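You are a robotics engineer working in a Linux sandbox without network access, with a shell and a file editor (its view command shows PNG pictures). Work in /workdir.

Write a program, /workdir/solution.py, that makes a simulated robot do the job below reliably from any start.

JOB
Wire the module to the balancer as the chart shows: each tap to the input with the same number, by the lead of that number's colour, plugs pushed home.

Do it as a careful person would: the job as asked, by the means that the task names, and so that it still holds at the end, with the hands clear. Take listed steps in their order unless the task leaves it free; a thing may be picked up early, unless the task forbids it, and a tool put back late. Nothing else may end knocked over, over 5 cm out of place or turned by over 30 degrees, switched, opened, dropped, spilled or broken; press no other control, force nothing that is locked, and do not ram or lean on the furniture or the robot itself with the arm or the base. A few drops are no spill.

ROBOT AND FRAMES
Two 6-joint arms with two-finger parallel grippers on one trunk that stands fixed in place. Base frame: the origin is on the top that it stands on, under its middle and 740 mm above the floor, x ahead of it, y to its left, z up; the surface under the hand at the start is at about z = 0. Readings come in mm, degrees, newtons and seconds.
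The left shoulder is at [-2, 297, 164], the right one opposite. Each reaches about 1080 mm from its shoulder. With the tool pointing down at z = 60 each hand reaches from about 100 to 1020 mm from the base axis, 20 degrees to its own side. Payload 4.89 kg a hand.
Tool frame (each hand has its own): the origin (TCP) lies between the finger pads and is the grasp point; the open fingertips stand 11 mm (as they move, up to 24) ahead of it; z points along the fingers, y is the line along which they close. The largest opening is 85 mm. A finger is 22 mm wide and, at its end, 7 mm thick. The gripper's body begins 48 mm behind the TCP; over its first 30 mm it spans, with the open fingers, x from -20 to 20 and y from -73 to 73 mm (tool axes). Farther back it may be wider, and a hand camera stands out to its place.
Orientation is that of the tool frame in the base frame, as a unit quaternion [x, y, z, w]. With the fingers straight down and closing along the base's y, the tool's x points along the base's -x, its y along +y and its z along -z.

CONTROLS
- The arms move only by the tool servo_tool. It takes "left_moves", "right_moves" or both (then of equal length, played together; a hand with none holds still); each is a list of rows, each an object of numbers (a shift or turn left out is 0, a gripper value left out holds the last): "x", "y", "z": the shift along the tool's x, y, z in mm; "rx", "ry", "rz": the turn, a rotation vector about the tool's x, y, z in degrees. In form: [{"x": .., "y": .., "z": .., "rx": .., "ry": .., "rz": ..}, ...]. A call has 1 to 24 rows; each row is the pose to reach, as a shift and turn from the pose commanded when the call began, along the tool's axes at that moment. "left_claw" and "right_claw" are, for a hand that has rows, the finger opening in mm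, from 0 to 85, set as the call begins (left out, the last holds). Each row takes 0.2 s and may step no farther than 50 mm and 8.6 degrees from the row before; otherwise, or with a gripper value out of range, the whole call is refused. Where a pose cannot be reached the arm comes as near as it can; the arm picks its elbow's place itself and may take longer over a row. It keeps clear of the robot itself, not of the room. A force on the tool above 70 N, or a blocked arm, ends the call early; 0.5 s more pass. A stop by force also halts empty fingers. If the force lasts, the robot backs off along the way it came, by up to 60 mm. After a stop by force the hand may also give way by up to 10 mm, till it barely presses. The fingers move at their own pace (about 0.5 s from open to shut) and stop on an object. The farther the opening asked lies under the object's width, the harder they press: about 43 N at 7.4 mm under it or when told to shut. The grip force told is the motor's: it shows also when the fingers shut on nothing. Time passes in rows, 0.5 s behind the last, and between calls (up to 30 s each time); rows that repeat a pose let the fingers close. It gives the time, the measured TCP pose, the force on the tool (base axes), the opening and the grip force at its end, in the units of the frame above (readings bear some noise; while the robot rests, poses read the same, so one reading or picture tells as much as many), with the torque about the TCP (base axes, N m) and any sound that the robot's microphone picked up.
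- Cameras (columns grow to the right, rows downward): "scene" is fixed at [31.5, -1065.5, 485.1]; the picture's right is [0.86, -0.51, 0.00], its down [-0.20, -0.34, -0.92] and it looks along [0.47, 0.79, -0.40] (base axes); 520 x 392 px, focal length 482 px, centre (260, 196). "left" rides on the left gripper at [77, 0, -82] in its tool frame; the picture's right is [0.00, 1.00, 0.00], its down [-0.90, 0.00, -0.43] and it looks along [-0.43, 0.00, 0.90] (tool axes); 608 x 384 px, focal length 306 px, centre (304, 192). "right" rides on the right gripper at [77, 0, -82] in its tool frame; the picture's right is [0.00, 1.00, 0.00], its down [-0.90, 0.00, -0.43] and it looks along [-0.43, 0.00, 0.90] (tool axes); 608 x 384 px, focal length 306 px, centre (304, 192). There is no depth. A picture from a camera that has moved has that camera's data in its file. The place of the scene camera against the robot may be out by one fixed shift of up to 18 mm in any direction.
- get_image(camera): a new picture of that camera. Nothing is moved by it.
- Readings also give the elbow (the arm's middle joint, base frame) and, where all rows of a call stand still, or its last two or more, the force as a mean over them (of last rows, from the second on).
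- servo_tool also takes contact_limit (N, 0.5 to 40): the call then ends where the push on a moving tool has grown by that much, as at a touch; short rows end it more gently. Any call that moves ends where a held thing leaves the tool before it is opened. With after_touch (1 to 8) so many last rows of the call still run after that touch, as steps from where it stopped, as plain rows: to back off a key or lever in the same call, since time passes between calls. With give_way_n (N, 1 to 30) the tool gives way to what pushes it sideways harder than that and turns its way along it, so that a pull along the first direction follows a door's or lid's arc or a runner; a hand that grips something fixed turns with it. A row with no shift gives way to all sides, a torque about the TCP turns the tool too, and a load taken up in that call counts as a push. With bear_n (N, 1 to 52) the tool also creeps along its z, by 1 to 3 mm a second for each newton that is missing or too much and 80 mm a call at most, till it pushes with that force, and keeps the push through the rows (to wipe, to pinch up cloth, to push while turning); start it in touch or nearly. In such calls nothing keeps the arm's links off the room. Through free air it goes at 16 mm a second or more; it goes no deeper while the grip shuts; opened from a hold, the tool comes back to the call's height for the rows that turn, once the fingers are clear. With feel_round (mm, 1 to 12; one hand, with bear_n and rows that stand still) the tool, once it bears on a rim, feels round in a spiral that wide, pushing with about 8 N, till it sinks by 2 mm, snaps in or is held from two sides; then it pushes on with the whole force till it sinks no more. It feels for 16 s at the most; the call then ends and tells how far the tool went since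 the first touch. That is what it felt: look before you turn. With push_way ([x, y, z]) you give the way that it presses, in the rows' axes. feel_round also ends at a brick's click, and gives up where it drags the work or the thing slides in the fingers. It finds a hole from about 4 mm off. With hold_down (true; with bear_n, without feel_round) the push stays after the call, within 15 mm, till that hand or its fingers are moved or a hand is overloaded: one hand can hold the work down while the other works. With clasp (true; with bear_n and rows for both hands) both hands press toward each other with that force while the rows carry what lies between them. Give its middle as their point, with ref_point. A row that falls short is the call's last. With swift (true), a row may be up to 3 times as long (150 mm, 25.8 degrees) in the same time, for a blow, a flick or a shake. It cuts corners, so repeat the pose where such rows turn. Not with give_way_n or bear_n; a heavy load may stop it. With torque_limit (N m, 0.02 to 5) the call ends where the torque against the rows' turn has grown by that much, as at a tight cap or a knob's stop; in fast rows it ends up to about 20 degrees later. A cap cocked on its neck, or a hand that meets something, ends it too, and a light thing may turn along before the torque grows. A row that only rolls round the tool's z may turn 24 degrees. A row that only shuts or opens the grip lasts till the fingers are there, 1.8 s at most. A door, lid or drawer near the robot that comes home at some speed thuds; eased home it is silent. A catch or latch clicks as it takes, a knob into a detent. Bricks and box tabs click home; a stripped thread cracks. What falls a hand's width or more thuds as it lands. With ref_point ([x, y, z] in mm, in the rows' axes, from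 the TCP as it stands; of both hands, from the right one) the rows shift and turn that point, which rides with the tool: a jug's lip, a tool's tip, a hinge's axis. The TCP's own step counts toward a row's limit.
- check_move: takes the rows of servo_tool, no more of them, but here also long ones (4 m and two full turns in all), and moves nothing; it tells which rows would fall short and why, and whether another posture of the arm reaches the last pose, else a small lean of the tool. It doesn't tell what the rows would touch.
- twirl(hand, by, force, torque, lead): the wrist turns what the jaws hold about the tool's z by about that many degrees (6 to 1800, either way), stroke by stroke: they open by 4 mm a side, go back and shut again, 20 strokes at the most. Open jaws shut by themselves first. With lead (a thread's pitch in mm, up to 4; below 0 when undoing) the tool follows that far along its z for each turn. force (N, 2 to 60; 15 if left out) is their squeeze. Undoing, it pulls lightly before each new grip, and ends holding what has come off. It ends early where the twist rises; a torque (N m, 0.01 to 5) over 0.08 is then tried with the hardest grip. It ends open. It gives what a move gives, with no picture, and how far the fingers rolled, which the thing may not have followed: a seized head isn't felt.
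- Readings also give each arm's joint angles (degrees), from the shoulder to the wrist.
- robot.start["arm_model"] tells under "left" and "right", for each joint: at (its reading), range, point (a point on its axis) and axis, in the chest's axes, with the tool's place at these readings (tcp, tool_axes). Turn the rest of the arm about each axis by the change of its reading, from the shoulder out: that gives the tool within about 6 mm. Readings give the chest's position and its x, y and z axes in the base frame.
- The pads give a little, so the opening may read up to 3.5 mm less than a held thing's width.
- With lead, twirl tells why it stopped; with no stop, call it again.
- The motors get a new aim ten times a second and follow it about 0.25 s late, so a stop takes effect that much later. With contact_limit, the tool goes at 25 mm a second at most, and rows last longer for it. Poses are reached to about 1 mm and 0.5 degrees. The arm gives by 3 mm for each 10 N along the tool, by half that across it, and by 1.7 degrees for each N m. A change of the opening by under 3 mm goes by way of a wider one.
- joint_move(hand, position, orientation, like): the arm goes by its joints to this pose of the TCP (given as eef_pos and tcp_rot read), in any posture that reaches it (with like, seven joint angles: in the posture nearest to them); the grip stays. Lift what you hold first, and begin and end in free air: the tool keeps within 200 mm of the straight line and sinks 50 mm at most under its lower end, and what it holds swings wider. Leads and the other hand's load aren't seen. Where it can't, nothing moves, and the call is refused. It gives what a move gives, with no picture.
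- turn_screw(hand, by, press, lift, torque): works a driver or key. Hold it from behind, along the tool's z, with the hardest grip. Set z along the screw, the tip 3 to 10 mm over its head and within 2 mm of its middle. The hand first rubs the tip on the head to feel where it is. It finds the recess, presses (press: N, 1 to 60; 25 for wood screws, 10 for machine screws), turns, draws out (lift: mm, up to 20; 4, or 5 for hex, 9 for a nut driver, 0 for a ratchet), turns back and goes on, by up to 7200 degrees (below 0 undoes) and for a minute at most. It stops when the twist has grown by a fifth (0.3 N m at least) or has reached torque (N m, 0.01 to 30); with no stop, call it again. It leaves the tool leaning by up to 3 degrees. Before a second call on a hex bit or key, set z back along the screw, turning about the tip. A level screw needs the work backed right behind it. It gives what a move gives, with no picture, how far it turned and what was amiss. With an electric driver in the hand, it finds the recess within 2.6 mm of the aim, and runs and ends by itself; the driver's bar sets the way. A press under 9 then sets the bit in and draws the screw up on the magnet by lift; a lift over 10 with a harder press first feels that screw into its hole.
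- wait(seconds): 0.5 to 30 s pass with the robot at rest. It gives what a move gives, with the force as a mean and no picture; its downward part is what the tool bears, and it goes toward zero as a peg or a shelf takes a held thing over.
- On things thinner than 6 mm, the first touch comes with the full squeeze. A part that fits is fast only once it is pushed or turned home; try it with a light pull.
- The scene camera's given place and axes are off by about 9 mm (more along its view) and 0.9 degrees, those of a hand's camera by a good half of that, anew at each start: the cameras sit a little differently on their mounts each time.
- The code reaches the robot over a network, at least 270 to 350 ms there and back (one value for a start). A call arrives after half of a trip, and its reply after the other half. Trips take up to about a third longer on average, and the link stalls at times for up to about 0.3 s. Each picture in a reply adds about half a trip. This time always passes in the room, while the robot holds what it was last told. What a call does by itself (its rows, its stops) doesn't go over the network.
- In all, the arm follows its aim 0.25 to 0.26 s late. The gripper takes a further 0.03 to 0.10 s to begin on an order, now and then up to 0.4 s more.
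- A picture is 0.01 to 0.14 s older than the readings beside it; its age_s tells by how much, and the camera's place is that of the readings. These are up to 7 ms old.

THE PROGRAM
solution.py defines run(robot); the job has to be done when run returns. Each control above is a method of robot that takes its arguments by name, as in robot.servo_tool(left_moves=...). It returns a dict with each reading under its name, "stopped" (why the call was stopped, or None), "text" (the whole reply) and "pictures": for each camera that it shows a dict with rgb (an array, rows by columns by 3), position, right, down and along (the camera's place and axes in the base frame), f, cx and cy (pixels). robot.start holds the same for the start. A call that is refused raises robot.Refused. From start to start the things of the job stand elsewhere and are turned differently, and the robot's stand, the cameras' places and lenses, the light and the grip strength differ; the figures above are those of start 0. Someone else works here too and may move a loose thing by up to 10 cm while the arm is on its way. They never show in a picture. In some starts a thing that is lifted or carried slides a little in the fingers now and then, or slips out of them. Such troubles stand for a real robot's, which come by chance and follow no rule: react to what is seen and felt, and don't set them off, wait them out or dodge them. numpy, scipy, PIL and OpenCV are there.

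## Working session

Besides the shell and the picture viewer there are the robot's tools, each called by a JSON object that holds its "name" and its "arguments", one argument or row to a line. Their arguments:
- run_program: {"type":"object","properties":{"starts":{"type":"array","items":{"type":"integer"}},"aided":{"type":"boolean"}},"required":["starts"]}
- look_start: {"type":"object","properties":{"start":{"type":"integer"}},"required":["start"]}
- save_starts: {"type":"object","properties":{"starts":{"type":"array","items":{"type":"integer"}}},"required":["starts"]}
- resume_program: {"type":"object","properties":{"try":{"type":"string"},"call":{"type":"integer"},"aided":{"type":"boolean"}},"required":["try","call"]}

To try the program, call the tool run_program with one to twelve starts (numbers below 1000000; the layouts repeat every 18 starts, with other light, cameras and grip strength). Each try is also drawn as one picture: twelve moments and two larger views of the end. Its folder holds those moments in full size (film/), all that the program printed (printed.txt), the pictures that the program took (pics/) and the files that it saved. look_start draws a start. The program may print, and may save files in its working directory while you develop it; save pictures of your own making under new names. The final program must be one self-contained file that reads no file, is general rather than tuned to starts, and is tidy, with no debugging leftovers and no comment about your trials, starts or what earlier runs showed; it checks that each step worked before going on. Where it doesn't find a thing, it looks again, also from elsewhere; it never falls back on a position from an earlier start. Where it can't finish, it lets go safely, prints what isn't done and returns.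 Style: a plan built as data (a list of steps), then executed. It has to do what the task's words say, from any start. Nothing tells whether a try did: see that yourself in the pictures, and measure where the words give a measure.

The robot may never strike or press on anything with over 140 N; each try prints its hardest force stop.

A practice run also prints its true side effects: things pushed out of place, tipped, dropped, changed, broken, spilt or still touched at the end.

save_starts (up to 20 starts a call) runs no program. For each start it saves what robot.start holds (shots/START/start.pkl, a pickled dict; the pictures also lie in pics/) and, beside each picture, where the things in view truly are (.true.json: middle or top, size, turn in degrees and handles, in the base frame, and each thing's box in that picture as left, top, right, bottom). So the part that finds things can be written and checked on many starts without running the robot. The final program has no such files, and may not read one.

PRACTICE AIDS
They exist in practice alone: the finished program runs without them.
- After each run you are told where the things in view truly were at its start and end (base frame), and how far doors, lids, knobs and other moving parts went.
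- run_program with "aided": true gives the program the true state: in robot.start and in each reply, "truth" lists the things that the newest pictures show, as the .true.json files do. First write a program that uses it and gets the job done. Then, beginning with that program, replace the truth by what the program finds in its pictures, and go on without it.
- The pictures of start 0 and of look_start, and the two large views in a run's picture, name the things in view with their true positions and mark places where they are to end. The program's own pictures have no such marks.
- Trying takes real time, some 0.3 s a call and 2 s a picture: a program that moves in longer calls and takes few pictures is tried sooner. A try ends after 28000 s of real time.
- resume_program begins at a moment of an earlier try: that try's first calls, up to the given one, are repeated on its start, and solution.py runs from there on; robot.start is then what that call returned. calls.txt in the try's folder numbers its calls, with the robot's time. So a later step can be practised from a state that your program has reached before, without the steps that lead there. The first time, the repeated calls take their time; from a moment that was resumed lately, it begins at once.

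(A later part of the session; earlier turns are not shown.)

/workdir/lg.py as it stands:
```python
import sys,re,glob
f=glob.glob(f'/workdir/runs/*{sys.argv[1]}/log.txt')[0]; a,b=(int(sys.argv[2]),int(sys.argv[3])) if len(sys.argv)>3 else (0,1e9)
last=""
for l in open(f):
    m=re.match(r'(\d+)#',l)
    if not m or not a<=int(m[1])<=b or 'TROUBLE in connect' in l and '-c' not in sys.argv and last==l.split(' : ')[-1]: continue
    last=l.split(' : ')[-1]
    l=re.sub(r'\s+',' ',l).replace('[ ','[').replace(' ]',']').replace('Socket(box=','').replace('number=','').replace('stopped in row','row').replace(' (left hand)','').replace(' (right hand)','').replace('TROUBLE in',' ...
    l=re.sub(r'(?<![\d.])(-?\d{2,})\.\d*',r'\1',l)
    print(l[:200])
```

{"name": "run_program", "arguments": {
  "starts": [90,91,92,93,94,95,96,97,100,104,106],
  "aided": false
}}

```text
start 90: the program ran to its end; ended at 2960 s after 1431 calls; force stops 0; side effects: none; picture: runs/036_start90/film.png
truly, at the start (base frame, mm): black lead middle [334.0, 79.0, 18.0]; black plug middle [503.0, 103.0, 31.0], turned 148.0 degrees; brown lead middle [420.0, 208.0, 4.0]; brown plug middle [539.0, 188.0, 9.0], turned -52.0 degrees; red lead middle [399.0, 62.0, 18.0]; red plug middle [532.0, 24.0, 14.0], turned 133.0 degrees; orange lead middle [432.0, 62.0, 18.0]; orange plug middle [531.0, 49.0, 8.0], turned -34.0 degrees; yellow lead middle [348.0, -516.0, 15.0]; yellow plug middle [480.0, -459.0, 31.0], turned 90.0 degrees; yellow plug middle [204.0, -484.0, 8.0], turned -16.0 degrees; green lead middle [520.0, -397.0, 21.0]; green plug middle [650.0, -441.0, 7.0], turned -64.0 degrees; green plug middle [401.0, -360.0, 7.0], turned -138.0 degrees; blue lead middle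 [452.0, -612.0, 5.0]; blue plug middle [604.0, -621.0, 7.0], turned 117.0 degrees
truly, at the end (base frame, mm): black lead middle [313.0, -46.0, 79.0]; black plug middle [455.0, -50.0, 107.0], turned 71.0 degrees; black plug middle [275.0, -91.0, 62.0], turned 145.0 degrees; brown lead middle [357.0, -46.0, 67.0]; brown plug middle [275.0, -122.0, 62.0], turned -24.0 degrees; brown plug middle [453.0, -81.0, 107.0], turned -149.0 degrees; red lead middle [374.0, -131.0, 48.0]; red plug middle [275.0, -153.0, 62.0], turned -36.0 degrees; red plug middle [451.0, -112.0, 107.0], turned -146.0 degrees; orange lead middle [353.0, -179.0, 68.0]; orange plug middle [275.0, -184.0, 62.0], turned -35.0 degrees; orange plug middle [449.0, -143.0, 107.0], turned -146.0 degrees; yellow lead middle [376.0, -252.0, 80.0]; yellow plug middle [275.0, -215.0, 62.0], turned -145.0 degrees; yellow plug middle [448.0, -174.0, 107.0], turned -38.0 degrees; green lead middle [374.0, -311.0, 71.0]
All eight leads are wired.

start 91: the program ran to its end; ended at 5601 s after 2542 calls; force stops 0; side effects: none; picture: runs/036_start91/film.png
truly, at the start (base frame, mm): black lead middle [288.0, 301.0, 16.0]; black plug middle [430.0, 251.0, 31.0], turned 90.0 degrees; black plug middle [164.0, 235.0, 7.0], turned 8.0 degrees; brown lead middle [287.0, 331.0, 15.0]; brown plug middle [430.0, 293.0, 31.0], turned 90.0 degrees; red lead middle [269.0, 188.0, 10.0]; red plug middle [356.0, 199.0, 7.0], turned 41.0 degrees; red plug middle [151.0, 150.0, 7.0], turned -149.0 degrees; orange lead middle [298.0, 238.0, 12.0]; orange plug middle [430.0, 209.0, 31.0], turned 90.0 degrees; orange plug middle [185.0, 183.0, 31.0], turned 57.0 degrees; yellow lead middle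 [377.0, -319.0, 19.0]; yellow plug middle [501.0, -306.0, 7.0], turned 117.0 degrees; yellow plug middle [210.0, -309.0, 31.0], turned 90.0 degrees; green lead middle [318.0, -304.0, 11.0]; green plug middle [397.0, -316.0, 12.0], turned -63.0 degrees
truly, at the end (base frame, mm): black lead middle [348.0, 75.0, 61.0]; black plug middle [417.0, 12.0, 108.0], turned -156.0 degrees; brown lead middle [335.0, 66.0, 58.0]; brown plug middle [225.0, 27.0, 62.0], turned -34.0 degrees; brown plug middle [416.0, -19.0, 107.0], turned -155.0 degrees; red lead middle [322.0, -11.0, 40.0]; red plug middle [225.0, -3.0, 63.0], turned -35.0 degrees; red plug middle [415.0, -50.0, 107.0], turned -113.0 degrees; orange lead middle [335.0, -26.0, 55.0]; orange plug middle [225.0, -35.0, 62.0], turned -34.0 degrees; orange plug middle [414.0, -81.0, 107.0], turned -148.0 degrees; yellow lead middle [317.0, -163.0, 51.0]; yellow plug middle [413.0, -112.0, 107.0], turned 141.0 degrees; yellow plug middle [225.0, -66.0, 62.0], turned 34.0 degrees; green lead middle [412.0, -329.0, 22.0]; green plug middle [341.0, -205.0, 7.0], turned 73.0 degrees
dev time limit

start 92: the program ran to its end; ended at 4841 s after 2155 calls; force stops 0; side effects: none; picture: runs/036_start92/film.png
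truly, at the start (base frame, mm): black lead middle [402.0, 141.0, 15.0]; black plug middle [530.0, 90.0, 7.0], turned 61.0 degrees; black plug middle [236.0, 93.0, 31.0], turned 129.0 degrees; brown lead middle [255.0, 162.0, 5.0]; brown plug middle [373.0, 85.0, 10.0], turned 92.0 degrees; brown plug middle [103.0, 160.0, 7.0], turned -22.0 degrees; red lead middle [407.0, 64.0, 13.0]; red plug middle [538.0, -7.0, 8.0], turned 161.0 degrees; red plug middle [303.0, 39.0, 7.0], turned 160.0 degrees; orange lead middle [314.0, 104.0, 19.0]; orange plug middle [480.0, 59.0, 31.0], turned 90.0 degrees; orange plug middle [215.0, 50.0, 12.0], turned -87.0 degrees; yellow lead middle [413.0, -466.0, 24.0]; yellow plug middle [543.0, -459.0, 7.0], turned 5.0 degrees; green lead middle [275.0, -349.0, 42.0]; green plug middle [326.0, -285.0, 8.0], turned -173.0 degrees
truly, at the end (base frame, mm): black lead middle [390.0, -39.0, 55.0]; black plug middle [275.0, -91.0, 62.0], turned -36.0 degrees; black plug middle [443.0, -98.0, 107.0], turned -143.0 degrees; brown lead middle [368.0, -58.0, 71.0]; brown plug middle [275.0, -122.0, 62.0], turned -34.0 degrees; brown plug middle [445.0, -129.0, 107.0], turned -106.0 degrees; red lead middle [336.0, -103.0, 85.0]; red plug middle [448.0, -160.0, 107.0], turned 54.0 degrees; red plug middle [275.0, -153.0, 62.0], turned 144.0 degrees; orange lead middle [369.0, -128.0, 80.0]; orange plug middle [450.0, -191.0, 107.0], turned 55.0 degrees; orange plug middle [275.0, -184.0, 62.0], turned 145.0 degrees; yellow lead middle [364.0, -285.0, 96.0]; yellow plug middle [452.0, -222.0, 107.0], turned 142.0 degrees; yellow plug middle [275.0, -215.0, 62.0], turned 35.0 degrees; green lead middle [374.0, -316.0, 127.0]
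All eight leads are wired.

start 93: the program ran to its end; ended at 3520 s after 1585 calls; force stops 0; side effects: none; picture: runs/036_start93/film.png
truly, at the start (base frame, mm): black lead middle [446.0, 332.0, 22.0]; black plug middle [564.0, 306.0, 7.0], turned -160.0 degrees; black plug middle [260.0, 301.0, 31.0], turned 90.0 degrees; brown lead middle [403.0, 402.0, 8.0]; brown plug middle [485.0, 419.0, 8.0], turned 7.0 degrees; brown plug middle [260.0, 343.0, 31.0], turned 90.0 degrees; red lead middle [424.0, 182.0, 4.0]; red plug middle [487.0, 171.0, 10.0], turned -26.0 degrees; red plug middle [343.0, 79.0, 7.0], turned 68.0 degrees; orange lead middle [401.0, 321.0, 15.0]; orange plug middle [545.0, 285.0, 7.0], turned -176.0 degrees; orange plug middle [260.0, 259.0, 31.0], turned 89.0 degrees; yellow lead middle [406.0, -256.0, 21.0]; yellow plug middle [531.0, -272.0, 7.0], turned -167.0 degrees; yellow plug middle [223.0, -257.0, 14.0], turned -60.0 degrees; green lead middle [377.0, -213.0, 21.0]
truly, at the end (base frame, mm): black lead middle [385.0, 140.0, 38.0]; black plug middle [275.0, 108.0, 62.0], turned -34.0 degrees; black plug middle [457.0, 108.0, 107.0], turned -148.0 degrees; brown lead middle [387.0, 144.0, 58.0]; brown plug middle [458.0, 77.0, 107.0], turned 38.0 degrees; brown plug middle [275.0, 77.0, 62.0], turned 144.0 degrees; red lead middle [379.0, 122.0, 70.0]; red plug middle [458.0, 46.0, 107.0], turned 38.0 degrees; red plug middle [275.0, 46.0, 62.0], turned 144.0 degrees; orange lead middle [363.0, 32.0, 55.0]; orange plug middle [275.0, 15.0, 62.0], turned -36.0 degrees; orange plug middle [458.0, 15.0, 107.0], turned -142.0 degrees; yellow lead middle [345.0, -52.0, 96.0]; yellow plug middle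 [459.0, -16.0, 107.0], turned 145.0 degrees; yellow plug middle [275.0, -15.0, 62.0], turned 36.0 degrees; green lead middle [345.0, -103.0, 90.0]
All eight leads are wired.

start 94: the program ran to its end; ended at 3480 s after 1646 calls; force stops 0; side effects: none; picture: runs/036_start94/film.png
truly, at the start (base frame, mm): black lead middle [414.0, 538.0, 16.0]; black plug middle [574.0, 490.0, 7.0], turned 168.0 degrees; black plug middle [260.0, 501.0, 31.0], turned 90.0 degrees; brown lead middle [428.0, 659.0, 3.0]; brown plug middle [536.0, 564.0, 7.0], turned 100.0 degrees; brown plug middle [280.0, 611.0, 7.0], turned 36.0 degrees; red lead middle [272.0, 398.0, 16.0]; red plug middle [391.0, 423.0, 7.0], turned -114.0 degrees; red plug middle [172.0, 283.0, 7.0], turned 37.0 degrees; orange lead middle [395.0, 516.0, 14.0]; orange plug middle [539.0, 469.0, 8.0], turned 171.0 degrees; orange plug middle [260.0, 459.0, 31.0], turned 90.0 degrees; yellow lead middle [294.0, -65.0, 27.0]; yellow plug middle [480.0, -59.0, 31.0], turned 90.0 degrees; yellow plug middle [187.0, -48.0, 7.0], turned -34.0 degrees; green lead middle [233.0, 30.0, 17.0]
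truly, at the end (base frame, mm): black lead middle [377.0, 371.0, 57.0]; black plug middle [275.0, 309.0, 62.0], turned -34.0 degrees; black plug middle [468.0, 338.0, 107.0], turned -154.0 degrees; brown lead middle [381.0, 289.0, 76.0]; brown plug middle [275.0, 277.0, 62.0], turned -34.0 degrees; brown plug middle [462.0, 307.0, 107.0], turned -154.0 degrees; red lead middle [390.0, 325.0, 67.0]; red plug middle [275.0, 247.0, 62.0], turned -35.0 degrees; red plug middle [455.0, 277.0, 107.0], turned -156.0 degrees; orange lead middle [349.0, 314.0, 84.0]; orange plug middle [449.0, 246.0, 107.0], turned 28.0 degrees; orange plug middle [275.0, 215.0, 62.0], turned 131.0 degrees; yellow lead middle [390.0, 172.0, 91.0]; yellow plug middle [275.0, 184.0, 62.0], turned -145.0 degrees; yellow plug middle [443.0, 216.0, 107.0], turned -61.0 degrees; green lead middle [354.0, 117.0, 83.0]
All eight leads are wired.

start 95: the program did not end by itself; ended at 352 s after 166 calls; force stops 0; side effects: the physics blew up; pressed on the robot itself with the arm or base; pressed on bench with the arm or base; pressed on cell tray with the arm or base; pressed on bench pallet tray1 with the arm or base; pressed on bench pallet tray2 with the arm or base; picture: runs/036_start95/film.png
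truly, at the start (base frame, mm): black lead middle [320.0, 410.0, 12.0]; black plug middle [430.0, 351.0, 31.0], turned 90.0 degrees; brown lead middle [383.0, 424.0, 10.0]; brown plug middle [490.0, 370.0, 7.0], turned -149.0 degrees; red lead middle [367.0, 302.0, 18.0]; red plug middle [359.0, 233.0, 8.0], turned -35.0 degrees; orange lead middle [370.0, 322.0, 18.0]; orange plug middle [504.0, 297.0, 7.0], turned -111.0 degrees; orange plug middle [210.0, 309.0, 31.0], turned 90.0 degrees; yellow lead middle [271.0, -248.0, 21.0]; yellow plug middle [430.0, -209.0, 31.0], turned 90.0 degrees; green lead middle [272.0, -205.0, 20.0]; green plug middle [430.0, -167.0, 31.0], turned 90.0 degrees; blue lead middle [375.0, -303.0, 21.0]; blue plug middle [491.0, -253.0, 7.0], turned 172.0 degrees; blue plug middle [240.0, -378.0, 7.0], turned 110.0 degrees

start 96: the program ran to its end; ended at 3477 s after 1625 calls; force stops 0; side effects: none; picture: runs/036_start96/film.png
truly, at the start (base frame, mm): black lead middle [295.0, 518.0, 18.0]; black plug middle [480.0, 501.0, 31.0], turned 90.0 degrees; black plug middle [173.0, 547.0, 8.0], turned -144.0 degrees; brown lead middle [385.0, 598.0, 10.0]; brown plug middle [523.0, 576.0, 8.0], turned -105.0 degrees; brown plug middle [267.0, 684.0, 7.0], turned -116.0 degrees; red lead middle [273.0, 428.0, 16.0]; red plug middle [332.0, 397.0, 8.0], turned -100.0 degrees; red plug middle [214.0, 361.0, 7.0], turned -157.0 degrees; orange lead middle [343.0, 511.0, 14.0]; orange plug middle [480.0, 459.0, 31.0], turned 90.0 degrees; orange plug middle [198.0, 468.0, 8.0], turned 30.0 degrees; yellow lead middle [343.0, -109.0, 14.0]; yellow plug middle [480.0, -59.0, 31.0], turned 90.0 degrees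; yellow plug middle [205.0, -42.0, 8.0], turned -53.0 degrees; green lead middle [318.0, -26.0, 19.0]
truly, at the end (base frame, mm): black lead middle [336.0, 383.0, 49.0]; black plug middle [430.0, 327.0, 107.0], turned 74.0 degrees; black plug middle [275.0, 308.0, 62.0], turned 145.0 degrees; brown lead middle [354.0, 318.0, 107.0]; brown plug middle [275.0, 278.0, 62.0], turned -34.0 degrees; brown plug middle [432.0, 296.0, 107.0], turned 132.0 degrees; red lead middle [373.0, 307.0, 95.0]; red plug middle [275.0, 246.0, 62.0], turned -35.0 degrees; red plug middle [435.0, 265.0, 107.0], turned -142.0 degrees; orange lead middle [369.0, 298.0, 92.0]; orange plug middle [275.0, 215.0, 62.0], turned -36.0 degrees; orange plug middle [438.0, 234.0, 107.0], turned -140.0 degrees; yellow lead middle [379.0, 124.0, 54.0]; yellow plug middle [275.0, 184.0, 62.0], turned -145.0 degrees; yellow plug middle [440.0, 203.0, 107.0], turned -29.0 degrees; green lead middle [383.0, 78.0, 82.0]
All eight leads are wired.

start 97: the program ran to its end; ended at 2688 s after 1292 calls; force stops 0; side effects: none; picture: runs/036_start97/film.png
truly, at the start (base frame, mm): black lead middle [290.0, 293.0, 19.0]; black plug middle [480.0, 301.0, 31.0], turned 90.0 degrees; brown lead middle [357.0, 418.0, 8.0]; brown plug middle [480.0, 343.0, 31.0], turned 90.0 degrees; red lead middle [257.0, 110.0, 3.0]; red plug middle [386.0, 71.0, 8.0], turned -168.0 degrees; orange lead middle [278.0, 232.0, 11.0]; orange plug middle [381.0, 202.0, 7.0], turned -113.0 degrees; yellow lead middle [370.0, -318.0, 12.0]; yellow plug middle [480.0, -259.0, 31.0], turned 90.0 degrees; yellow plug middle [260.0, -259.0, 31.0], turned 90.0 degrees; green lead middle [388.0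, -151.0, 9.0]; green plug middle [515.0, -166.0, 7.0], turned -115.0 degrees; green plug middle [245.0, -168.0, 7.0], turned -156.0 degrees; blue lead middle [440.0, -380.0, 6.0]; blue plug middle [582.0, -410.0, 7.0], turned -121.0 degrees
truly, at the end (base frame, mm): black lead middle [358.0, 145.0, 76.0]; black plug middle [275.0, 108.0, 62.0], turned -24.0 degrees; black plug middle [465.0, 109.0, 107.0], turned -148.0 degrees; brown lead middle [378.0, 78.0, 50.0]; brown plug middle [275.0, 77.0, 62.0], turned -35.0 degrees; brown plug middle [465.0, 78.0, 107.0], turned -143.0 degrees; red lead middle [377.0, 102.0, 87.0]; red plug middle [275.0, 46.0, 62.0], turned -35.0 degrees; red plug middle [465.0, 47.0, 107.0], turned -145.0 degrees; orange lead middle [359.0, 106.0, 89.0]; orange plug middle [465.0, 16.0, 107.0], turned 37.0 degrees; orange plug middle [275.0, 15.0, 62.0], turned 146.0 degrees; yellow lead middle [374.0, -2.0, 49.0]; yellow plug middle [275.0, -15.0, 62.0], turned -144.0 degrees; yellow plug middle [465.0, -15.0, 107.0], turned -36.0 degrees; green lead middle [377.0, -65.0, 70.0]
All eight leads are wired.

start 100: the program ran to its end; ended at 3703 s after 1741 calls; force stops 0; side effects: none; picture: runs/036_start100/film.png
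truly, at the start (base frame, mm): black lead middle [307.0, 293.0, 17.0]; black plug middle [480.0, 251.0, 31.0], turned 90.0 degrees; black plug middle [207.0, 272.0, 7.0], turned 8.0 degrees; brown lead middle [335.0, 355.0, 8.0]; brown plug middle [480.0, 293.0, 31.0], turned 90.0 degrees; red lead middle [295.0, 122.0, 13.0]; red plug middle [392.0, 122.0, 7.0], turned -76.0 degrees; orange lead middle [330.0, 215.0, 14.0]; orange plug middle [480.0, 209.0, 31.0], turned 90.0 degrees; orange plug middle [211.0, 197.0, 8.0], turned -81.0 degrees; yellow lead middle [329.0, -323.0, 17.0]; yellow plug middle [480.0, -309.0, 31.0], turned 90.0 degrees; yellow plug middle [217.0, -283.0, 8.0], turned 60.0 degrees; green lead middle [290.0, -238.0, 15.0]; green plug middle [402.0, -232.0, 7.0], turned 111.0 degrees; blue lead middle [379.0, -405.0, 12.0]
truly, at the end (base frame, mm): black lead middle [384.0, 94.0, 43.0]; black plug middle [275.0, 58.0, 62.0], turned -35.0 degrees; black plug middle [462.0, 53.0, 107.0], turned -103.0 degrees; brown lead middle [375.0, 17.0, 55.0]; brown plug middle [275.0, 27.0, 62.0], turned -34.0 degrees; brown plug middle [455.0, 23.0, 107.0], turned -156.0 degrees; red lead middle [396.0, 25.0, 94.0]; red plug middle [275.0, -3.0, 62.0], turned -35.0 degrees; red plug middle [448.0, -7.0, 107.0], turned -156.0 degrees; orange lead middle [384.0, 20.0, 89.0]; orange plug middle [275.0, -34.0, 62.0], turned -35.0 degrees; orange plug middle [441.0, -38.0, 107.0], turned -159.0 degrees; yellow lead middle [369.0, -133.0, 85.0]; yellow plug middle [275.0, -65.0, 62.0], turned -146.0 degrees; yellow plug middle [435.0, -68.0, 107.0], turned -46.0 degrees; green lead middle [342.0, -119.0, 66.0]
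All eight leads are wired.

start 104: the program ran to its end; ended at 2861 s after 1381 calls; force stops 0; side effects: none; picture: runs/036_start104/film.png
truly, at the start (base frame, mm): black lead middle [340.0, 343.0, 14.0]; black plug middle [480.0, 301.0, 31.0], turned 90.0 degrees; black plug middle [207.0, 273.0, 8.0], turned 13.0 degrees; brown lead middle [408.0, 364.0, 4.0]; brown plug middle [579.0, 358.0, 7.0], turned -139.0 degrees; red lead middle [263.0, 165.0, 12.0]; red plug middle [369.0, 107.0, 7.0], turned -132.0 degrees; red plug middle [122.0, 165.0, 7.0], turned -15.0 degrees; orange lead middle [335.0, 231.0, 24.0]; orange plug middle [504.0, 249.0, 31.0], turned -169.0 degrees; orange plug middle [163.0, 246.0, 7.0], turned 120.0 degrees; yellow lead middle [338.0, -294.0, 16.0]; yellow plug middle [480.0, -259.0, 31.0], turned 90.0 degrees; yellow plug middle [220.0, -262.0, 7.0], turned 48.0 degrees; green lead middle [454.0, -239.0, 30.0]; green plug middle [521.0, -191.0, 7.0], turned 146.0 degrees
truly, at the end (base frame, mm): black lead middle [383.0, 184.0, 58.0]; black plug middle [465.0, 109.0, 107.0], turned 39.0 degrees; black plug middle [275.0, 108.0, 62.0], turned 145.0 degrees; brown lead middle [355.0, 42.0, 75.0]; brown plug middle [275.0, 77.0, 62.0], turned -34.0 degrees; brown plug middle [465.0, 78.0, 107.0], turned -143.0 degrees; red lead middle [379.0, 22.0, 76.0]; red plug middle [275.0, 46.0, 62.0], turned -35.0 degrees; red plug middle [465.0, 47.0, 107.0], turned -144.0 degrees; orange lead middle [413.0, -3.0, 103.0]; orange plug middle [275.0, 15.0, 62.0], turned -35.0 degrees; orange plug middle [465.0, 16.0, 107.0], turned -146.0 degrees; yellow lead middle [381.0, -39.0, 84.0]; yellow plug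 middle [275.0, -15.0, 62.0], turned -147.0 degrees; yellow plug middle [465.0, -15.0, 107.0], turned -35.0 degrees; green lead middle [355.0, -73.0, 60.0]
All eight leads are wired.

start 106: the program ran to its end; ended at 4387 s after 2044 calls; force stops 0; side effects: none; picture: runs/036_start106/film.png
truly, at the start (base frame, mm): black lead middle [405.0, 245.0, 16.0]; black plug middle [556.0, 194.0, 8.0], turned 166.0 degrees; black plug middle [260.0, 201.0, 31.0], turned 90.0 degrees; brown lead middle [370.0, 325.0, 9.0]; brown plug middle [490.0, 279.0, 7.0], turned 100.0 degrees; brown plug middle [260.0, 243.0, 31.0], turned 90.0 degrees; red lead middle [437.0, 90.0, 12.0]; red plug middle [559.0, 99.0, 7.0], turned -148.0 degrees; red plug middle [276.0, 85.0, 9.0], turned -92.0 degrees; orange lead middle [317.0, 66.0, 4.0]; orange plug middle [495.0, 59.0, 7.0], turned -148.0 degrees; orange plug middle [193.0, 103.0, 9.0], turned -141.0 degrees; yellow lead middle [452.0, -362.0, 27.0]; yellow plug middle [575.0, -347.0, 7.0], turned 171.0 degrees; yellow plug middle [260.0, -359.0, 31.0], turned 90.0 degrees; green lead middle [448.0, -267.0, 12.0]
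truly, at the end (base frame, mm): black lead middle [356.0, -14.0, 47.0]; black plug middle [275.0, 9.0, 62.0], turned -36.0 degrees; black plug middle [436.0, -26.0, 107.0], turned -141.0 degrees; brown lead middle [392.0, -2.0, 62.0]; brown plug middle [275.0, -22.0, 62.0], turned -35.0 degrees; brown plug middle [436.0, -57.0, 107.0], turned -108.0 degrees; red lead middle [303.0, -43.0, 77.0]; red plug middle [275.0, -53.0, 62.0], turned -34.0 degrees; red plug middle [436.0, -88.0, 107.0], turned -140.0 degrees; orange lead middle [333.0, -47.0, 98.0]; orange plug middle [437.0, -119.0, 107.0], turned 29.0 degrees; orange plug middle [275.0, -84.0, 62.0], turned 145.0 degrees; yellow lead middle [389.0, -197.0, 99.0]; yellow plug middle [275.0, -115.0, 62.0], turned -145.0 degrees; yellow plug middle [437.0, -150.0, 107.0], turned -32.0 degrees; green lead middle [363.0, -242.0, 86.0]
All eight leads are wired.
```

```bash
cd /workdir && echo 036 > cur && cat sl.sh && ls runs/036_start95 | head -30 && tail -40 runs/036_start95/log.txt | cut -c1-260
```

```text
F='noway|study|light|connect $|!! |lift|hand_over|receive|gauge|held .* (pin|top)| free $|locate|leant|press|row [0-9]+: LIMIT|module|label|comes up False'
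python3 lg.py $1 $2 $3 | grep -v -E "$F" | sed -E 's/\[[0-9, ]+\] \[/[/; s/ anchor.*//; s/ wound.*//; s/ te .*//; s/#[0-9]+//; s/PRINT wire lead .://; s/ merit//; s/ open [0-9]+//; s/ lead 0\.[0-9]+//; s/the held thing left the tool/SLIP/' | cut -c1-110
bench.pkl
calls.txt
film
film.png
fits.pkl
log.txt
pics
printed.txt
solution.py
view000.pkl
view001.pkl
view002.pkl
view003.pkl
view004.pkl
view005.pkl
view006.pkl
view007.pkl
view008.pkl
view009.pkl
view010.pkl
view011.pkl
view012.pkl
view013.pkl
view014.pkl
view015.pkl
view016.pkl
view017.pkl
view018.pkl
view019.pkl
view020.pkl
109#60 study [358.  215.6   7. ]
124#67   fit red [25, 26, 27] [352.4 217.7   6.3] q 0.85 lead 0.07 pin z 0.0 boot z -0.02 root 66.29
124#67 connect red None
124#67   choice [25, 26, 27] -2.6 pin False
124#67 seize pin left merit 0.4 open 17 slant 12.0 wound -80 -97 anchor None
138#73 lift
140#74 put_down [553.1 330.8   3. ]
167#82 study [454.5 291.   15. ]
179#89   fit red [30, 31, 32] [402.2 305.4  36.3] q 0.42 lead 0.04 pin z 0.02 boot z 0.59 root 22.42
183#91 clear ===== 4
189#95 clear ===== 8
194#99 study [ 174.  -269.2    7. ]
219#109   fit white [38, 39, 40] [ 177.6 -261.9   10.9] q 0.69 lead 0.03 pin z 0.1 boot z 0.23 root -3.44
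219#109 free white tug 0
219#109 seize length left merit 10.88 open 58 slant 5.56 wound -18 -7 anchor [ 430.9 -250.2   51. ]
236#116    . l [ 167.6 -268.5   28.5] F [0.1, -1.5, -2.3] w 49.7 stopped in row 5 (left hand): LIMIT
237#117   comes up False [0. 0. 1.] w 49.7
237#117 work_free [-14.8 -43.    3.6] [0. 0. 1.] 0 True 49.7 F [-3.2 -3.1  0.2]
245#119    . l [ 197.4 -272.5   70.4] F [-0.4, 0.4, 0.7] w 40.6 stopped in row 8 (left hand): the held thing left the tool
245#119   comes up False [0. 0. 1.] w 40.6
248#121 study [ 177.6 -261.9   10.9]
270#130   fit white [41, 42, 43] [ 177.8 -260.5   13.8] q 0.64 lead 0.04 pin z 0.57 boot z 0.07 root -3.54
270#130 free white tug 1
270#130 seize ends right merit -10.85 open 40 slant 34.53 wound -20 -2 anchor [ 430.9 -250.2   51. ]
290#138    . r [ 173.6 -247.2   41.6] F [-0.2, 1.2, -5.5] w 32.5 stopped in row 6 (right hand): LIMIT
292#139   comes up False [0. 0. 1.] w 32.0
292#139 work_free [-15.3 -43.3   9. ] [ 0.9 -0.   0.4] 0 True 32.0 F [-5.5  0.1 16.9]
298#141    . r [ 173.  -274.4   57.5] F [-0.1, -0.5, 0.9] w 21.4 stopped in row 20 (right hand): the held thing left the tool
298#141   comes up False [-0.  -0.7  0.7] w 21.4
300#143 study [ 177.8 -260.5   13.8]
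322#153   fit white [44, 45, 46] [ 174.6 -264.3   20.8] q 0.62 lead 0.06 pin z 0.68 boot z -0.27 root -2.3
322#153 free white tug 2
322#153 seize length right merit 4.49 open 58 slant 42.67 wound -16 40 anchor [ 430.9 -250.2   51. ]
344#162    . r [ 165.2 -262.5   45.2] F [-0.8, -0.6, -2.7] w 50.2 stopped in row 6 (right hand): LIMIT
345#163   comes up False [0. 0. 1.] w 50.2
345#163 work_free [-15.8 -42.5  11.8] [ 0.9 -0.   0.4] 0 False 50.2 F [ 0.7 -5.9 10.7]
350#164    . r [ 179.5 -259.6   49.1] F [-7.1, 4.4, -2.4] w 50.2 stopped in row 16 (right hand): LIMIT
351#165   comes up False [ 0.9 -0.   0.4] w 50.2
352#166    . r [  323.4 -2001.    141. ] F [1895.3, 957.7, 1560.7] w 40.4 stopped in row 1: the simulation cannot go on
352#166   comes up False [-0.  -0.7  0.7] w 40.4
```

```bash
cd /workdir && cat src/p8_hands.py
```

```text
# ---------------------------------------------------------------- handling

PUSH_LIMIT, HOVER, RELEASE, WELCOME = 22.0, 66.0, 20.5, 30.0
HOME_WITHIN, SWEEPS = 1.7, (0, 30, 30, 45)
SEAT_YAWS = (55, 40, 20, 0, -20, -40, -55, 75, 90, 105, 125, 145, 165, 180, -165, -145, -125)
PULL_LENGTH, HARDEST_PULL = 50.0, 40.0
Seat = namedtuple("Seat", "cost yaw winding")
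Tug = namedtuple("Tug", "way twist swung")


def mountings(T, kind, strip, tug):
    """Ways to swing a plug whose lead is pinched in the strip round the end of its boot, till it is in line with the tug.

    It may roll between the fingers.  Gives costs and paths, as if it did not roll; the cheapest first."""
    root, boot, hinge, ways = carry(T, BOOT_END), T[:3, 0], np.eye(3)[1 if kind == "sides" else 2], []
    goal = carry(strip.T, np.clip(carry(inverse(strip.T), root), [-14, -80, 6], [14, 80, 99]))
    axis, angle = np.cross(boot, -tug.way), max(np.degrees(np.arccos(-boot @ tug.way)) - 10, 0)
    for twist, rolled in itertools.product(range(-90, 91, 45), (0, 0.25, 0.5, 0.75, 1, 1.25)):
        roll = -rolled * angle * (unit(axis) @ T[:3, :3] @ hinge)
        shares = [(k / 7 * (1 + 0.12 * rolled), 0) for k in range(1, 8)] + [(1, k / 4) for k in range(1, 5)]
        stops = [pose(goal, turn(axis, part * angle) @ turn(boot, share * twist)) @ pose(-root) @ T
                 @ pose(axes=turn(hinge, part * roll)) for part, share in shares]
        ways.append((0.03 * abs(abs(twist) - tug.twist) + 0.06 * abs(roll), np.array(through([T] + stops, 3))))
    return sorted(ways, key=lambda way: way[0])


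def squared(T, strip):
    """The pose of a pinched plug once it is swung round the end of its boot till that points squarely into the strip."""
    root, askew = carry(T, BOOT_END), (bearing(T[:3, 0]) - bearing(strip.T[:3, 0]) + 90) % 180 - 90
    return pose(root, turn(UP, -askew)) @ pose(-root) @ T


class Hold:
    """A plug in a hand.  It keeps count of how far the plug's turns wind its lead round it, for a lead
    that is wound by over half a turn gets under the plug and keeps it from going home."""

    def __init__(self, hand, kind, tool, T, course):
        self.hand, self.kind, self.tool, self.course = hand, kind, tool, course
        self.grip = inverse(tool) @ T
        if kind in PINCHED:
            middle, pin = PINCHED[kind].mean(axis=0), self.grip[:3, 2]
            boot = np.cross([0, np.sign(self.grip[1, 1]), 0], pin) if kind == "top" else self.grip[:3, 0]
            axes = frame(pin * [1, 0, 1], boot)
            self.grip = pose(carry(self.grip, middle) * [1, 0, 1] - axes @ middle, axes)

    def hang(self):
        """How much lead there is between the fingers and the plug."""
        return distance(self.grip[:3, 3], UP * TIP) if self.kind == "lead" else 0.0

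    def winding(self, tools):
        """The winding in degrees with the hand at these poses; at 0 the boot points to the lead's far end."""
        (far_end, start, bend), first, plugs = self.course, self.tool @ self.grip, tools @ self.grip
        swing = wrist_yaw(self.hand, tools) - wrist_yaw(self.hand, self.tool)
        turned = swing + wrapped(heading(plugs) - heading(first) - swing)
        circled = wrapped(bearing(far_end - plugs[..., :3, 3]) - bearing(far_end - first[:3, 3]))
        return bend + wrapped(heading(first) - start) + turned - circled

    def passed(self, tool, taking):
        """The other hand's hold once it has taken the plug over; the poses are of this hand and of that."""
        T = tool @ self.grip
        course = Course(self.course.far_end, heading(T), self.winding(tool)[0])
        return Hold(OTHER[self.hand], "top", taking, T, course)

    def best_seat(self, seats, shunned=()):
        """Of these yaws and tool poses, the one with the lead little wound and the boot turned away from empty sockets."""
        yaws, windings = seats[0], self.winding(seats[1])
        costs = np.minimum(np.abs(yaws - SEAT_YAWS[0]), 90) / 18 + 2 * (yaws < -10) + np.maximum(np.abs(windings) - 100, 0) / 12
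        costs += sum(12 * (np.abs(windings - winding) < 65) for winding in shunned)
        return min(map(Seat, costs, yaws, windings))

    def passing_cost(self, tool, grip, seats):
        """What it costs to seat the plug if the other hand takes it over with this grip."""
        return self.passed(tool, tool @ self.grip @ grip).best_seat(seats).cost + 2.0 * (grip[0, 0] > 0)

    def offers(self, headings, slopes):
        """Axes of the plug that show its back to the other hand."""
        upright = frame(UP, self.grip[2, :3]).T
        return [frame(turn(UP, 90 * SIDE[self.hand] + by) @ turn([0, 1, 0], slope) @ [1, 0, 0], -UP) @ upright
                for by in headings for slope in slopes]

    def fitting(self, takers, spare):
        """Those of the other hand's grips that leave this much room between the two hands."""
        giving, T = posture(self.hand, self.tool, 22), self.tool @ self.grip
        return [(grip, seats) for grip, seats in takers
                if hands_gap(giving, posture(OTHER[self.hand], T @ grip, WELCOME))[0] > spare]


class Handler:
    """Takes, passes, carries and seats one plug at a time."""

    def __init__(self, rig, bench):
        self.rig, self.bench = rig, bench
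        self.hold = self.colour = None

    # -------- taking and letting go

    def plug(self):
        return self.rig.at[self.hold.hand] @ self.hold.grip

    def shut(self, hand, kind):
        """Close the fingers; on a plug's back lightly first, to feel for a lead in between.  True if the width is right."""
        rig, (low, high) = self.rig, WIDTHS[kind]
        if kind == "top" and (rig.claw(hand, high) > high + 1.2 or rig.squeeze[hand] > 10):
            return False
        return low < rig.claw(hand, SHUT_TO.get(kind, 0)) < high

    def holds(self):
        low, high = WIDTHS[self.hold.kind]
        return max(low - 0.5, 0.5) < self.rig.opening[self.hold.hand] < high + 1

    def check_hold(self):
        if not self.holds():
            raise Trouble(f"the plug slipped in the {self.hold.hand} hand")

    def nudge(self, by, step=STEP_MM, **options):
        hand = self.hold.hand
        return self.rig.line(hand, shifted(self.rig.aim[hand], by), step, **options)

    def approach(self, hand, goal, slack):
        """Move in along the fingers, gently.  False if something was in the way."""
        rig = self.rig
        if rig.settle(hand, backed(goal, 16), 0.8, 7):
            for _ in range(2):
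                short = (goal[:3, 3] - rig.at[hand][:3, 3]) @ goal[:3, 2]
                if short < 0.6 or not rig.line(hand, backed(rig.aim[hand], -short), 3.5, contact_limit=6):
                    break
        return distance(rig.at[hand][:3, 3], goal[:3, 3]) < slack

    def withdraw(self, hand, opening, by=55):
        self.rig.claw(hand, opening)
        self.rig.line(hand, backed(self.rig.aim[hand], by), 25)

    def seize(self, grasp, T, colour, course, anchor):
        """Close the fingers on the plug; anchor is where the other end of its lead is held fast, if it is."""
        rig, hand = self.rig, grasp.hand
        rig.park(OTHER[hand], [grasp.T, backed(grasp.T, 48)])
        rig.travel(hand, backed(grasp.T, 48), grasp.opening)
        slack = {"pin": 3.5, "top": max(carry(inverse(T) @ grasp.T, UP * TIP)[2] + BODY[2] - 12, 4)}.get(grasp.kind, 6)
        if not any(self.approach(hand, shifted(grasp.T, by * T[:3, 2]), slack) for by in (0, 2.5)[:1 + (grasp.kind == "pin")]):
            self.withdraw(hand, grasp.opening)
            raise Trouble("the fingers met something on the way in")
        tool = rig.at[hand]
        if not self.shut(hand, grasp.kind):
            width = rig.opening[hand]
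            self.withdraw(hand, max(grasp.opening, width + 5))
            raise Trouble(f"the fingers shut to {width} mm")
        self.hold, self.colour = Hold(hand, grasp.kind, tool, T, course), colour
        hang = self.hold.hang()
        rig.loads[hand] = Load(np.clip(hang, 25, 60), anchor, LEASH - 0.5 * hang)

    def lift(self):
        pin = self.plug()[:3, 2]
        risen = self.nudge(32 * (-pin if pin[2] < -0.9 and self.hold.kind == "top" else UP), 8, contact_limit=PUSH_LIMIT)
        self.check_hold()
        if not risen and self.rig.stopped:
            raise Trouble("the plug does not come up")

    def carry_to(self, goal):
        self.rig.travel(self.hold.hand, goal)
        self.check_hold()

    def measure(self, views):
        """Find anew how the plug sits in the fingers."""
        hold = self.hold
        grip, quality = fit_held(views, self.colour, self.rig.at[hold.hand], hold.grip, hold.kind)
        if hold.kind == "pin" and (quality < 0.2 or colour_of(views, self.rig.at[hold.hand] @ grip) != self.colour):
            raise Trouble("the plug is not seen in the hand")
        moved = distance(carry(grip, UP * PIN_TIP), carry(hold.grip, UP * PIN_TIP))
        if quality > (0.38 if moved > 9 and hold.kind == "top" else 0.1):
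            hold.grip = grip

    def let_go(self, opening):
        hold, self.hold = self.hold, None
        del self.rig.loads[hold.hand]
        self.withdraw(hold.hand, max(opening, OPENINGS.get(hold.kind, 0)))

    def put_down(self, place, toward):
        """Lay the held plug on the mat at this place, with its lead running toward that point if the arm allows."""
        rig, hold = self.rig, self.hold
        hand, grip, hang, axes = hold.hand, hold.grip, hold.hang(), rig.aim[hold.hand][:3, :3]
        if hold.kind == "top":
            axes = turn(np.cross(UP, self.plug()[:3, 0]) @ axes[:, 1] * axes[:, 1], 35) @ axes
        elif hold.kind in FACES:
            axes = turn(np.cross(axes[:, 2], -UP), np.degrees(np.arccos(-axes[2, 2]))) @ axes
        opening = OPENINGS.get(hold.kind, 25)
        points = np.vstack([finger_points(opening)] + [carry(grip, OUTLINE)] * (hold.kind != "lead"))
        height = 3 + 5 * (hold.kind == "lead") - (points @ axes[2]).min()
        options = []
        for yaw in range(-150, 181, 30):
            turned = turn(UP, yaw) @ axes
            run = unit(turned @ (UP * TIP - grip[:3, 3] if hang else grip[:3, 0]) * [1, 1, 0])
            tool = pose((place - turned @ grip[:3, 3]) * [1, 1, 0] + UP * height, turned)
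            above = shifted(tool, UP * max(70, hang + 20) - run * max(hang - 45, 0))
            if rig.gap(hand, [tool, above], opening, 2).min() > 0:
                cost = 0.003 * abs(yaw) + 0.008 * abs(hold.winding(tool)[0]) - run @ unit((toward - place) * [1, 1, 0])
                options.append((cost, tool, above))
        for _, tool, above in sorted(options, key=lambda option: option[0]):
            with contextlib.suppress(NoWay):
                rig.park(OTHER[hand], [tool, above])
                self.carry_to(above)
                rig.line(hand, tool, 5, contact_limit=6)
                return self.let_go(25)
        raise NoWay("there is no way to lay the plug down")

    def give_up(self):
        """Lower whatever is held till it rests on something, and let it go."""
        rig, hand = self.rig, self.hold.hand
        if rig.opening[hand] > 0.5:
            other = rig.standing(OTHER[hand])
            way = [shifted(rig.aim[hand], UP * -by) for by in range(0, 300, 5)]
            way = list(itertools.takewhile(lambda T: rig.gap(hand, T, 25, 6, other)[0] > 0, way))
            if way:
                rig.play({hand: way}, contact_limit=5)
        self.let_go(25)

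    # -------- plugs that are stuck

    def tow(self, stuck, side):
        """Walk the held plug outward, so that the lead drags its other plug from where it is stuck into the open."""
        x, y = self.bench.rows["balancer"][:2]
        places = np.mgrid[-100:451:50, 250:701:50, 110:111].reshape(3, -1).T * [1, side, 1] + [x, y, 0]
        spans = np.linalg.norm(stuck - places, axis=1)
        dragged = places + unit(stuck - places) * np.minimum(spans, LEASH)[:, None]
        order = np.argsort(np.linalg.norm(dragged - [x + 95, y + side * 280, 0], axis=1) + 2 * np.maximum(LEASH + 70 - spans, 0))
        for place, yaw in itertools.product(places[order[:40]], (0, -45, 45)):
            with contextlib.suppress(NoWay):
                return self.carry_to(pose(place, turn(UP, yaw) @ self.rig.aim[self.hold.hand][:3, :3]))

    def mounting(self, hand, kind, grip, ways):
        """Of these ways to swing a plug, the first that the hand can follow with this grip: its cost and the hand's poses."""
        def clear(poses):
            gaps = [self.rig.gap(hand, moved, OPENINGS[kind], -1) for moved in (poses, poses @ pose([0, 0, -50]))]
            return (np.minimum(*gaps) > 0) & (poses[:, 2, 2] < -0.4)

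        ends = np.array([poses[-1] for _, poses in ways]) @ inverse(grip)
        for k in np.flatnonzero(clear(ends) & clear(pose(UP * PULL_LENGTH) @ ends))[:8]:
            path = ways[k][1] @ inverse(grip)
            if clear(path[2::2]).all():
                return ways[k][0], list(path)
        return 30.0, []

    def comes_up(self, way, limit):
        """Whether the held plug can be lifted with less than this force; if not it is put back."""
        rig, hand = self.rig, self.hold.hand
        start = rig.aim[hand]
        risen = self.nudge(way * PULL_LENGTH, 2.2, contact_limit=limit) and np.linalg.norm(rig.force[hand]) < 7
        if self.holds() and not risen:
            rig.line(hand, start, 10)
        return risen and self.holds()

    def work_free(self, strip, tug):
        """Draw the held plug's lead out of the strip that pinches it: the tug's way, and then leaning to each side."""
        rig, hold = self.rig, self.hold
        if tug.swung:
            ways = mountings(rig.aim[hold.hand] @ hold.grip, hold.kind, strip, tug)
            path = self.mounting(hold.hand, hold.kind, hold.grip, ways)[1]
            rig.play({hold.hand: [rig.aim[hold.hand]] + path}, contact_limit=30)
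        for way in [tug.way] + [unit(UP + side * strip.T[:3, axis]) for axis in (1, 0) for side in (-1, 1)]:
            clear = rig.gap(hold.hand, shifted(rig.aim[hold.hand], way * PULL_LENGTH), OPENINGS[hold.kind], -1)[0] > 0
            if clear and self.holds() and self.comes_up(way, HARDEST_PULL):
                return True
        return False

    # -------- passing from hand to hand

    def seats(self, hand, grip, socket):
        """The yaws at which this hand can seat a plug that it holds like this, and its poses there; or None."""
        yaws = np.array([yaw for yaw in SEAT_YAWS if self.bench.boot_has_room(socket, yaw)])
        tools = np.array([self.bench.seated(socket, yaw) for yaw in yaws]) @ inverse(grip)
        clear = np.all([self.rig.gap(hand, pose(UP * by) @ tools, RELEASE, 1) > 0 for by in (0, HOVER)], axis=0)
        return (yaws[clear], tools[clear]) if clear.any() else None

    def takers(self, hand, socket):
        """The grips from behind (tool in the plug's frame) with which this hand can seat the plug, with their seats."""
        ways = [(grip, self.seats(hand, inverse(grip), socket)) for grip in top_grips()]
        return [(grip, seats) for grip, seats in ways if seats is not None]

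    def prospect(self, hold, socket, takers):
        """What it would cost to seat a plug from this hold; None if it would have to be laid down first."""
        if hold.kind == "top":
            seats = self.seats(hold.hand, hold.grip, socket)
            return seats and hold.best_seat(seats).cost
        takers = hold.fitting(takers, 2) if hold.kind == "pin" else []
        if not takers:
            return None
        place = (hold.tool[:3, 3] + self.bench.seated(socket)[:3, 3]) / 2 * [1, 1, 0] + UP * 185
        tools = np.array([pose(place, axes) for axes in hold.offers((-30, 30), (45,))]) @ inverse(hold.grip)
        return min([hold.passing_cost(tool, *taker) for tool in tools[solve_arm(hold.hand, tools)[1] > 0]
                    for taker in takers], default=5.0)

    def meetings(self, socket):
        """Poses of the plug in the air at which the other hand can take it over, and its grips; the best first."""
        rig, hold = self.rig, self.hold
        giver, taker, anchor = hold.hand, OTHER[hold.hand], rig.loads[hold.hand].anchor
        target, here = self.bench.seated(socket)[:3, 3], self.plug()[:3, 3]
        places = np.mgrid[20:171:75, -300:301:60, 140:231:45].reshape(3, -1).T + self.bench.rows["balancer"] * [1, 1, 0]
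        cost = np.linalg.norm(places - here, axis=1) + np.linalg.norm(places - target, axis=1) + 0.6 * places[:, 2]
        cost += 2 * np.maximum((places[:, 1] - target[1]) * np.sign(target[1] - here[1]), 0)
        usable = np.min([space.gap(places) for space in rig.loose], axis=0) > 55
        if anchor is not None:
            usable &= np.linalg.norm(places - anchor, axis=1) < LEASH - 45
        found, takers = [], hold.fitting(self.takers(taker, socket), 0)
        offers, wrist = hold.offers(range(-60, 61, 20), (35, 45, 55)), rig.standing(giver).joints[0, 5]
        for k in [k for k in np.argsort(cost) if usable[k] and takers]:
            poses = np.array([pose(places[k], axes) for axes in offers])
            tools = poses @ inverse(hold.grip)
            giving, leaving = posture(giver, tools, 22), rig.gap(giver, tools @ pose([0, 0, -70]), 22)
            gaps = np.minimum(rig.gap(giver, tools, 22, 15), leaving)
            costs = cost[k] + 0.2 * np.abs(giving.joints[:, 5] - wrist) + 100 * np.abs(poses[:, 2, 2] + 0.707)
            for grip, seats in takers:
                room = np.min([gaps] + [rig.gap(taker, poses @ backed(grip, by), WELCOME, 15, giving) for by in (0, 75)], axis=0)
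                options = [(costs[n] - 8 * min(room[n], 12) + 40 * hold.passing_cost(tools[n], grip, seats), poses[n], grip)
                           for n in np.flatnonzero(room > 0)]
                found += sorted(options, key=lambda option: option[0])[:1]
            if len(found) >= 12:
                break
        return [option[1:] for option in sorted(found, key=lambda option: option[0])]

    def hand_over(self, socket):
        """Pass the plug, held by its pin, to the other hand, which takes it from behind."""
        tried = []
        for _ in range(6):
            for meeting, grip in self.meetings(socket):
                if all(distance(meeting[:3, 3], place) > 1 for place in tried):
                    tried.append(meeting[:3, 3])
                    with contextlib.suppress(NoWay):
                        self.carry_to(meeting @ inverse(self.hold.grip))
                        return self.receive(socket, grip)
                    break
        raise Trouble("the plug could not be handed over")

    def receive(self, socket, grip):
        rig, bench, hold = self.rig, self.bench, self.hold
        giver, taker = hold.hand, OTHER[hold.hand]
        views, takers, giving = [bench.look(giver)], self.takers(taker, socket), rig.standing(giver)
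        for _ in range(3):
            standby = backed(self.plug() @ grip, 70)
            rig.travel(taker, standby, WELCOME)
            views.append(bench.look(taker))
            self.measure(views)
            T = self.plug()
            grips = [(hold.passing_cost(rig.at[giver], way, seats) + 0.03 * angle_between(T @ way, standby), way)
                     for way, seats in takers
                     if rig.gap(taker, [T @ backed(way, by) for by in (0, 35, 70)], WELCOME, 5, giving).min() > -3]
            if not grips:
                raise NoWay("the other hand cannot reach the plug")
            grip = min(grips, key=lambda option: option[0])[1]
            if angle_between(T @ grip, standby) < 20:
                break
        else:
            rig.travel(taker, backed(T @ grip, 70), WELCOME)
        rig.line(taker, backed(T @ grip, 40), 20)
        for shallower in (0, 9):
            reached = self.approach(taker, backed(T @ grip, shallower), 5)
            taken = hold.passed(rig.at[giver], rig.at[taker])
            if reached and self.shut(taker, "top"):
                break
            rig.claw(taker, WELCOME)
        else:
            self.withdraw(taker, WELCOME, 70)
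            self.check_hold()
            raise NoWay("the other hand did not get hold of the plug")
        self.hold, rig.loads[taker] = taken, rig.loads.pop(giver)
        self.withdraw(giver, 22, 70)
        self.check_hold()

    # -------- seating

    def height(self, home):
        return self.plug()[2, 3] - home[2, 3]

    def over(self, home, height):
        """The tool pose that holds the plug at this height above its home."""
        return shifted(home @ inverse(self.hold.grip), UP * height)

    def inspect(self, socket):
        """Measure the grip, with the hand's own camera and from the side.  Gives the row of sockets as seen, or None."""
        bench, hand, T = self.bench, self.hold.hand, self.plug()
        views = [bench.look(hand)]
        with contextlib.suppress(Trouble):
            views.append(bench.near_look(OTHER[hand], carry(T, [0, 0, 25]),
                                         lambda ways: 80 * np.minimum(np.abs(ways @ T[:3, 1]), 0.78), 200.0))
        rows = [bench.row_seen(view, socket.box) for view in views]
        row = next((row for row in rows if row is not None), None)
        for view, own in zip(views, rows):
            if own is not None:
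                view.move(bench.seated(socket, 0, row)[:3, 3] - bench.seated(socket, 0, own)[:3, 3])
        self.measure(views)
        if socket.box == "module":
            bench.follow_module(views)
        return row

    def gauge(self, socket, home, sweep_by):
        """Touch the box behind the socket with the pin, to learn just how far that stands out; then sweep the
        pin so far forward, to push leads off the socket.  False if the plug is held up."""
        rig, hold, front = self.rig, self.hold, self.bench.seated(socket)[:3, 0]
        stops = [shifted(self.over(home, height), -13 * front) for height in (HOVER, PIN_LENGTH + 5)]
        wanted = stops + [self.over(home, 0), shifted(self.over(home, PIN_LENGTH), sweep_by * front)]
        if rig.gap(hold.hand, wanted, RELEASE, -9, rig.standing(OTHER[hold.hand])).min() < 0:
            rig.park(OTHER[hold.hand], wanted)
        if not rig.play({hold.hand: through([rig.aim[hold.hand]] + stops)}, contact_limit=CARRY_LIMIT):
            return False
        self.nudge(UP * -11, 1.5, contact_limit=5)
        error = self.height(home) - PIN_LENGTH
        if rig.stopped and -3 < error < 4:
            hold.grip = inverse(rig.at[hold.hand]) @ shifted(self.plug(), UP * -error)
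        self.nudge(UP * (2.5 if sweep_by else 4))
        if sweep_by:
            self.nudge((13 + sweep_by) * front, 5, contact_limit=5)
            rig.play({hold.hand: through([rig.aim[hold.hand], self.over(home, PIN_LENGTH + 5)])}, contact_limit=5)
        return True

    def push_in(self, home):
        """Lower the pin into the socket and push; if it binds, let the plug right itself and push again.

        False if the fingers could not close on it again, and it is left to the final press."""
        rig, hand = self.rig, self.hold.hand
        if not rig.settle(hand, self.over(home, PIN_LENGTH + 3), 0.55, CARRY_LIMIT):
            return True
        self.nudge(UP * -10.5, 2, contact_limit=6)
        if self.height(home) > PIN_LENGTH - 4:
            self.nudge(UP * 2)
            rig.play({hand: [rig.aim[hand]] * 2}, bear_n=16, feel_round=4, push_way=list(-rig.aim[hand][2, :3]))
        if self.height(home) < PIN_LENGTH - 4:
            self.nudge(UP * -(self.height(home) + 10), 3, contact_limit=PUSH_LIMIT)
        if 4.6 < self.height(home) < 9:
            rig.claw(hand, 17.5)
            if not self.shut(hand, "top"):
                return False
            self.nudge(UP * -(self.height(home) + 10), 3, contact_limit=PUSH_LIMIT)
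        self.check_hold()
        return True

    def insert(self, socket):
        """Carry the plug, held from behind, to its socket and push it home.  If a lead gets under it,
        it is drawn out, the socket is swept, and other yaws are tried."""
        rig, bench, hold, blocked = self.rig, self.bench, self.hold, []
        for _ in SWEEPS:
            seats = self.seats(hold.hand, hold.grip, socket)
            if seats is None:
                raise Trouble(f"the {hold.hand} hand cannot reach the socket")
            seat = hold.best_seat(seats, blocked[1:])
            home = bench.seated(socket, seat.yaw)
            rig.park(OTHER[hold.hand], [self.over(home, 0), self.over(home, 80)])
            hovers = [shifted(self.over(home, HOVER), ahead * bench.seated(socket)[:3, 0]) for ahead in (40, 0)]
            self.carry_to(hovers[int(rig.gap(hold.hand, hovers[0], RELEASE)[0] < 0)])
            expected, home = home, bench.seated(socket, seat.yaw, self.inspect(socket))
            if distance(home[:3, 3], expected[:3, 3]) > 20:
                continue
            held = not self.gauge(socket, home, SWEEPS[len(blocked)]) or self.push_in(home)
            if not held or self.height(home) < HOME_WITHIN:
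                bench.plugged[socket] = Seated(self.colour, seat.yaw)
                bench.furnish()
                return self.let_go(RELEASE)
            if self.height(home) < 6:
                blocked.append(seat.winding)
            self.nudge(UP * (HOVER - self.height(home)), 6, contact_limit=30)
            self.check_hold()
        raise Blocked("a lead keeps the plug from going home") if len(blocked) > 2 else Trouble("the plug does not go in")

    def press(self, socket):
        """Push on the back of the plug in this socket with shut fingers.  Gives its height above its home.

        If it seems to stand high, its edges are tried too, for a lead may lie across its back."""
        rig, home = self.rig, self.bench.seated(socket)
        for hand, side in itertools.product(hands_for(home[:3, 3]), (-1, 1)):
            tool = reaching(carry(home, -UP * BODY[2]), -UP, side * home[:3, 0], 0)
            if rig.gap(hand, [tool, backed(tool, 40)], 0, 1).min() > 0:
                rig.park(OTHER[hand], [tool, backed(tool, 40)])
                rig.travel(hand, backed(tool, 40), 0)
                heights = []
                for x, y in ((0, 0), (13, 0), (-13, 0), (0, 8.5), (0, -8.5)):
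                    rig.settle(hand, tool @ pose([x, y, -18]), 1.2, PUSH_LIMIT)
                    rig.line(hand, tool @ pose([x, y, 11]), 3, contact_limit=PUSH_LIMIT)
                    heights.append(rig.at[hand][2, 3] - tool[2, 3])
                    settled = heights[0] < HOME_WITHIN or abs(heights[-1]) < min(HOME_WITHIN, heights[0] - 2)
                    rig.line(hand, tool @ pose([x, y, -50 if settled or y < 0 else -18]), 25)
                    if settled:
                        return heights[-1]
                return heights[0]
        raise Trouble("no hand can press the plug")
```

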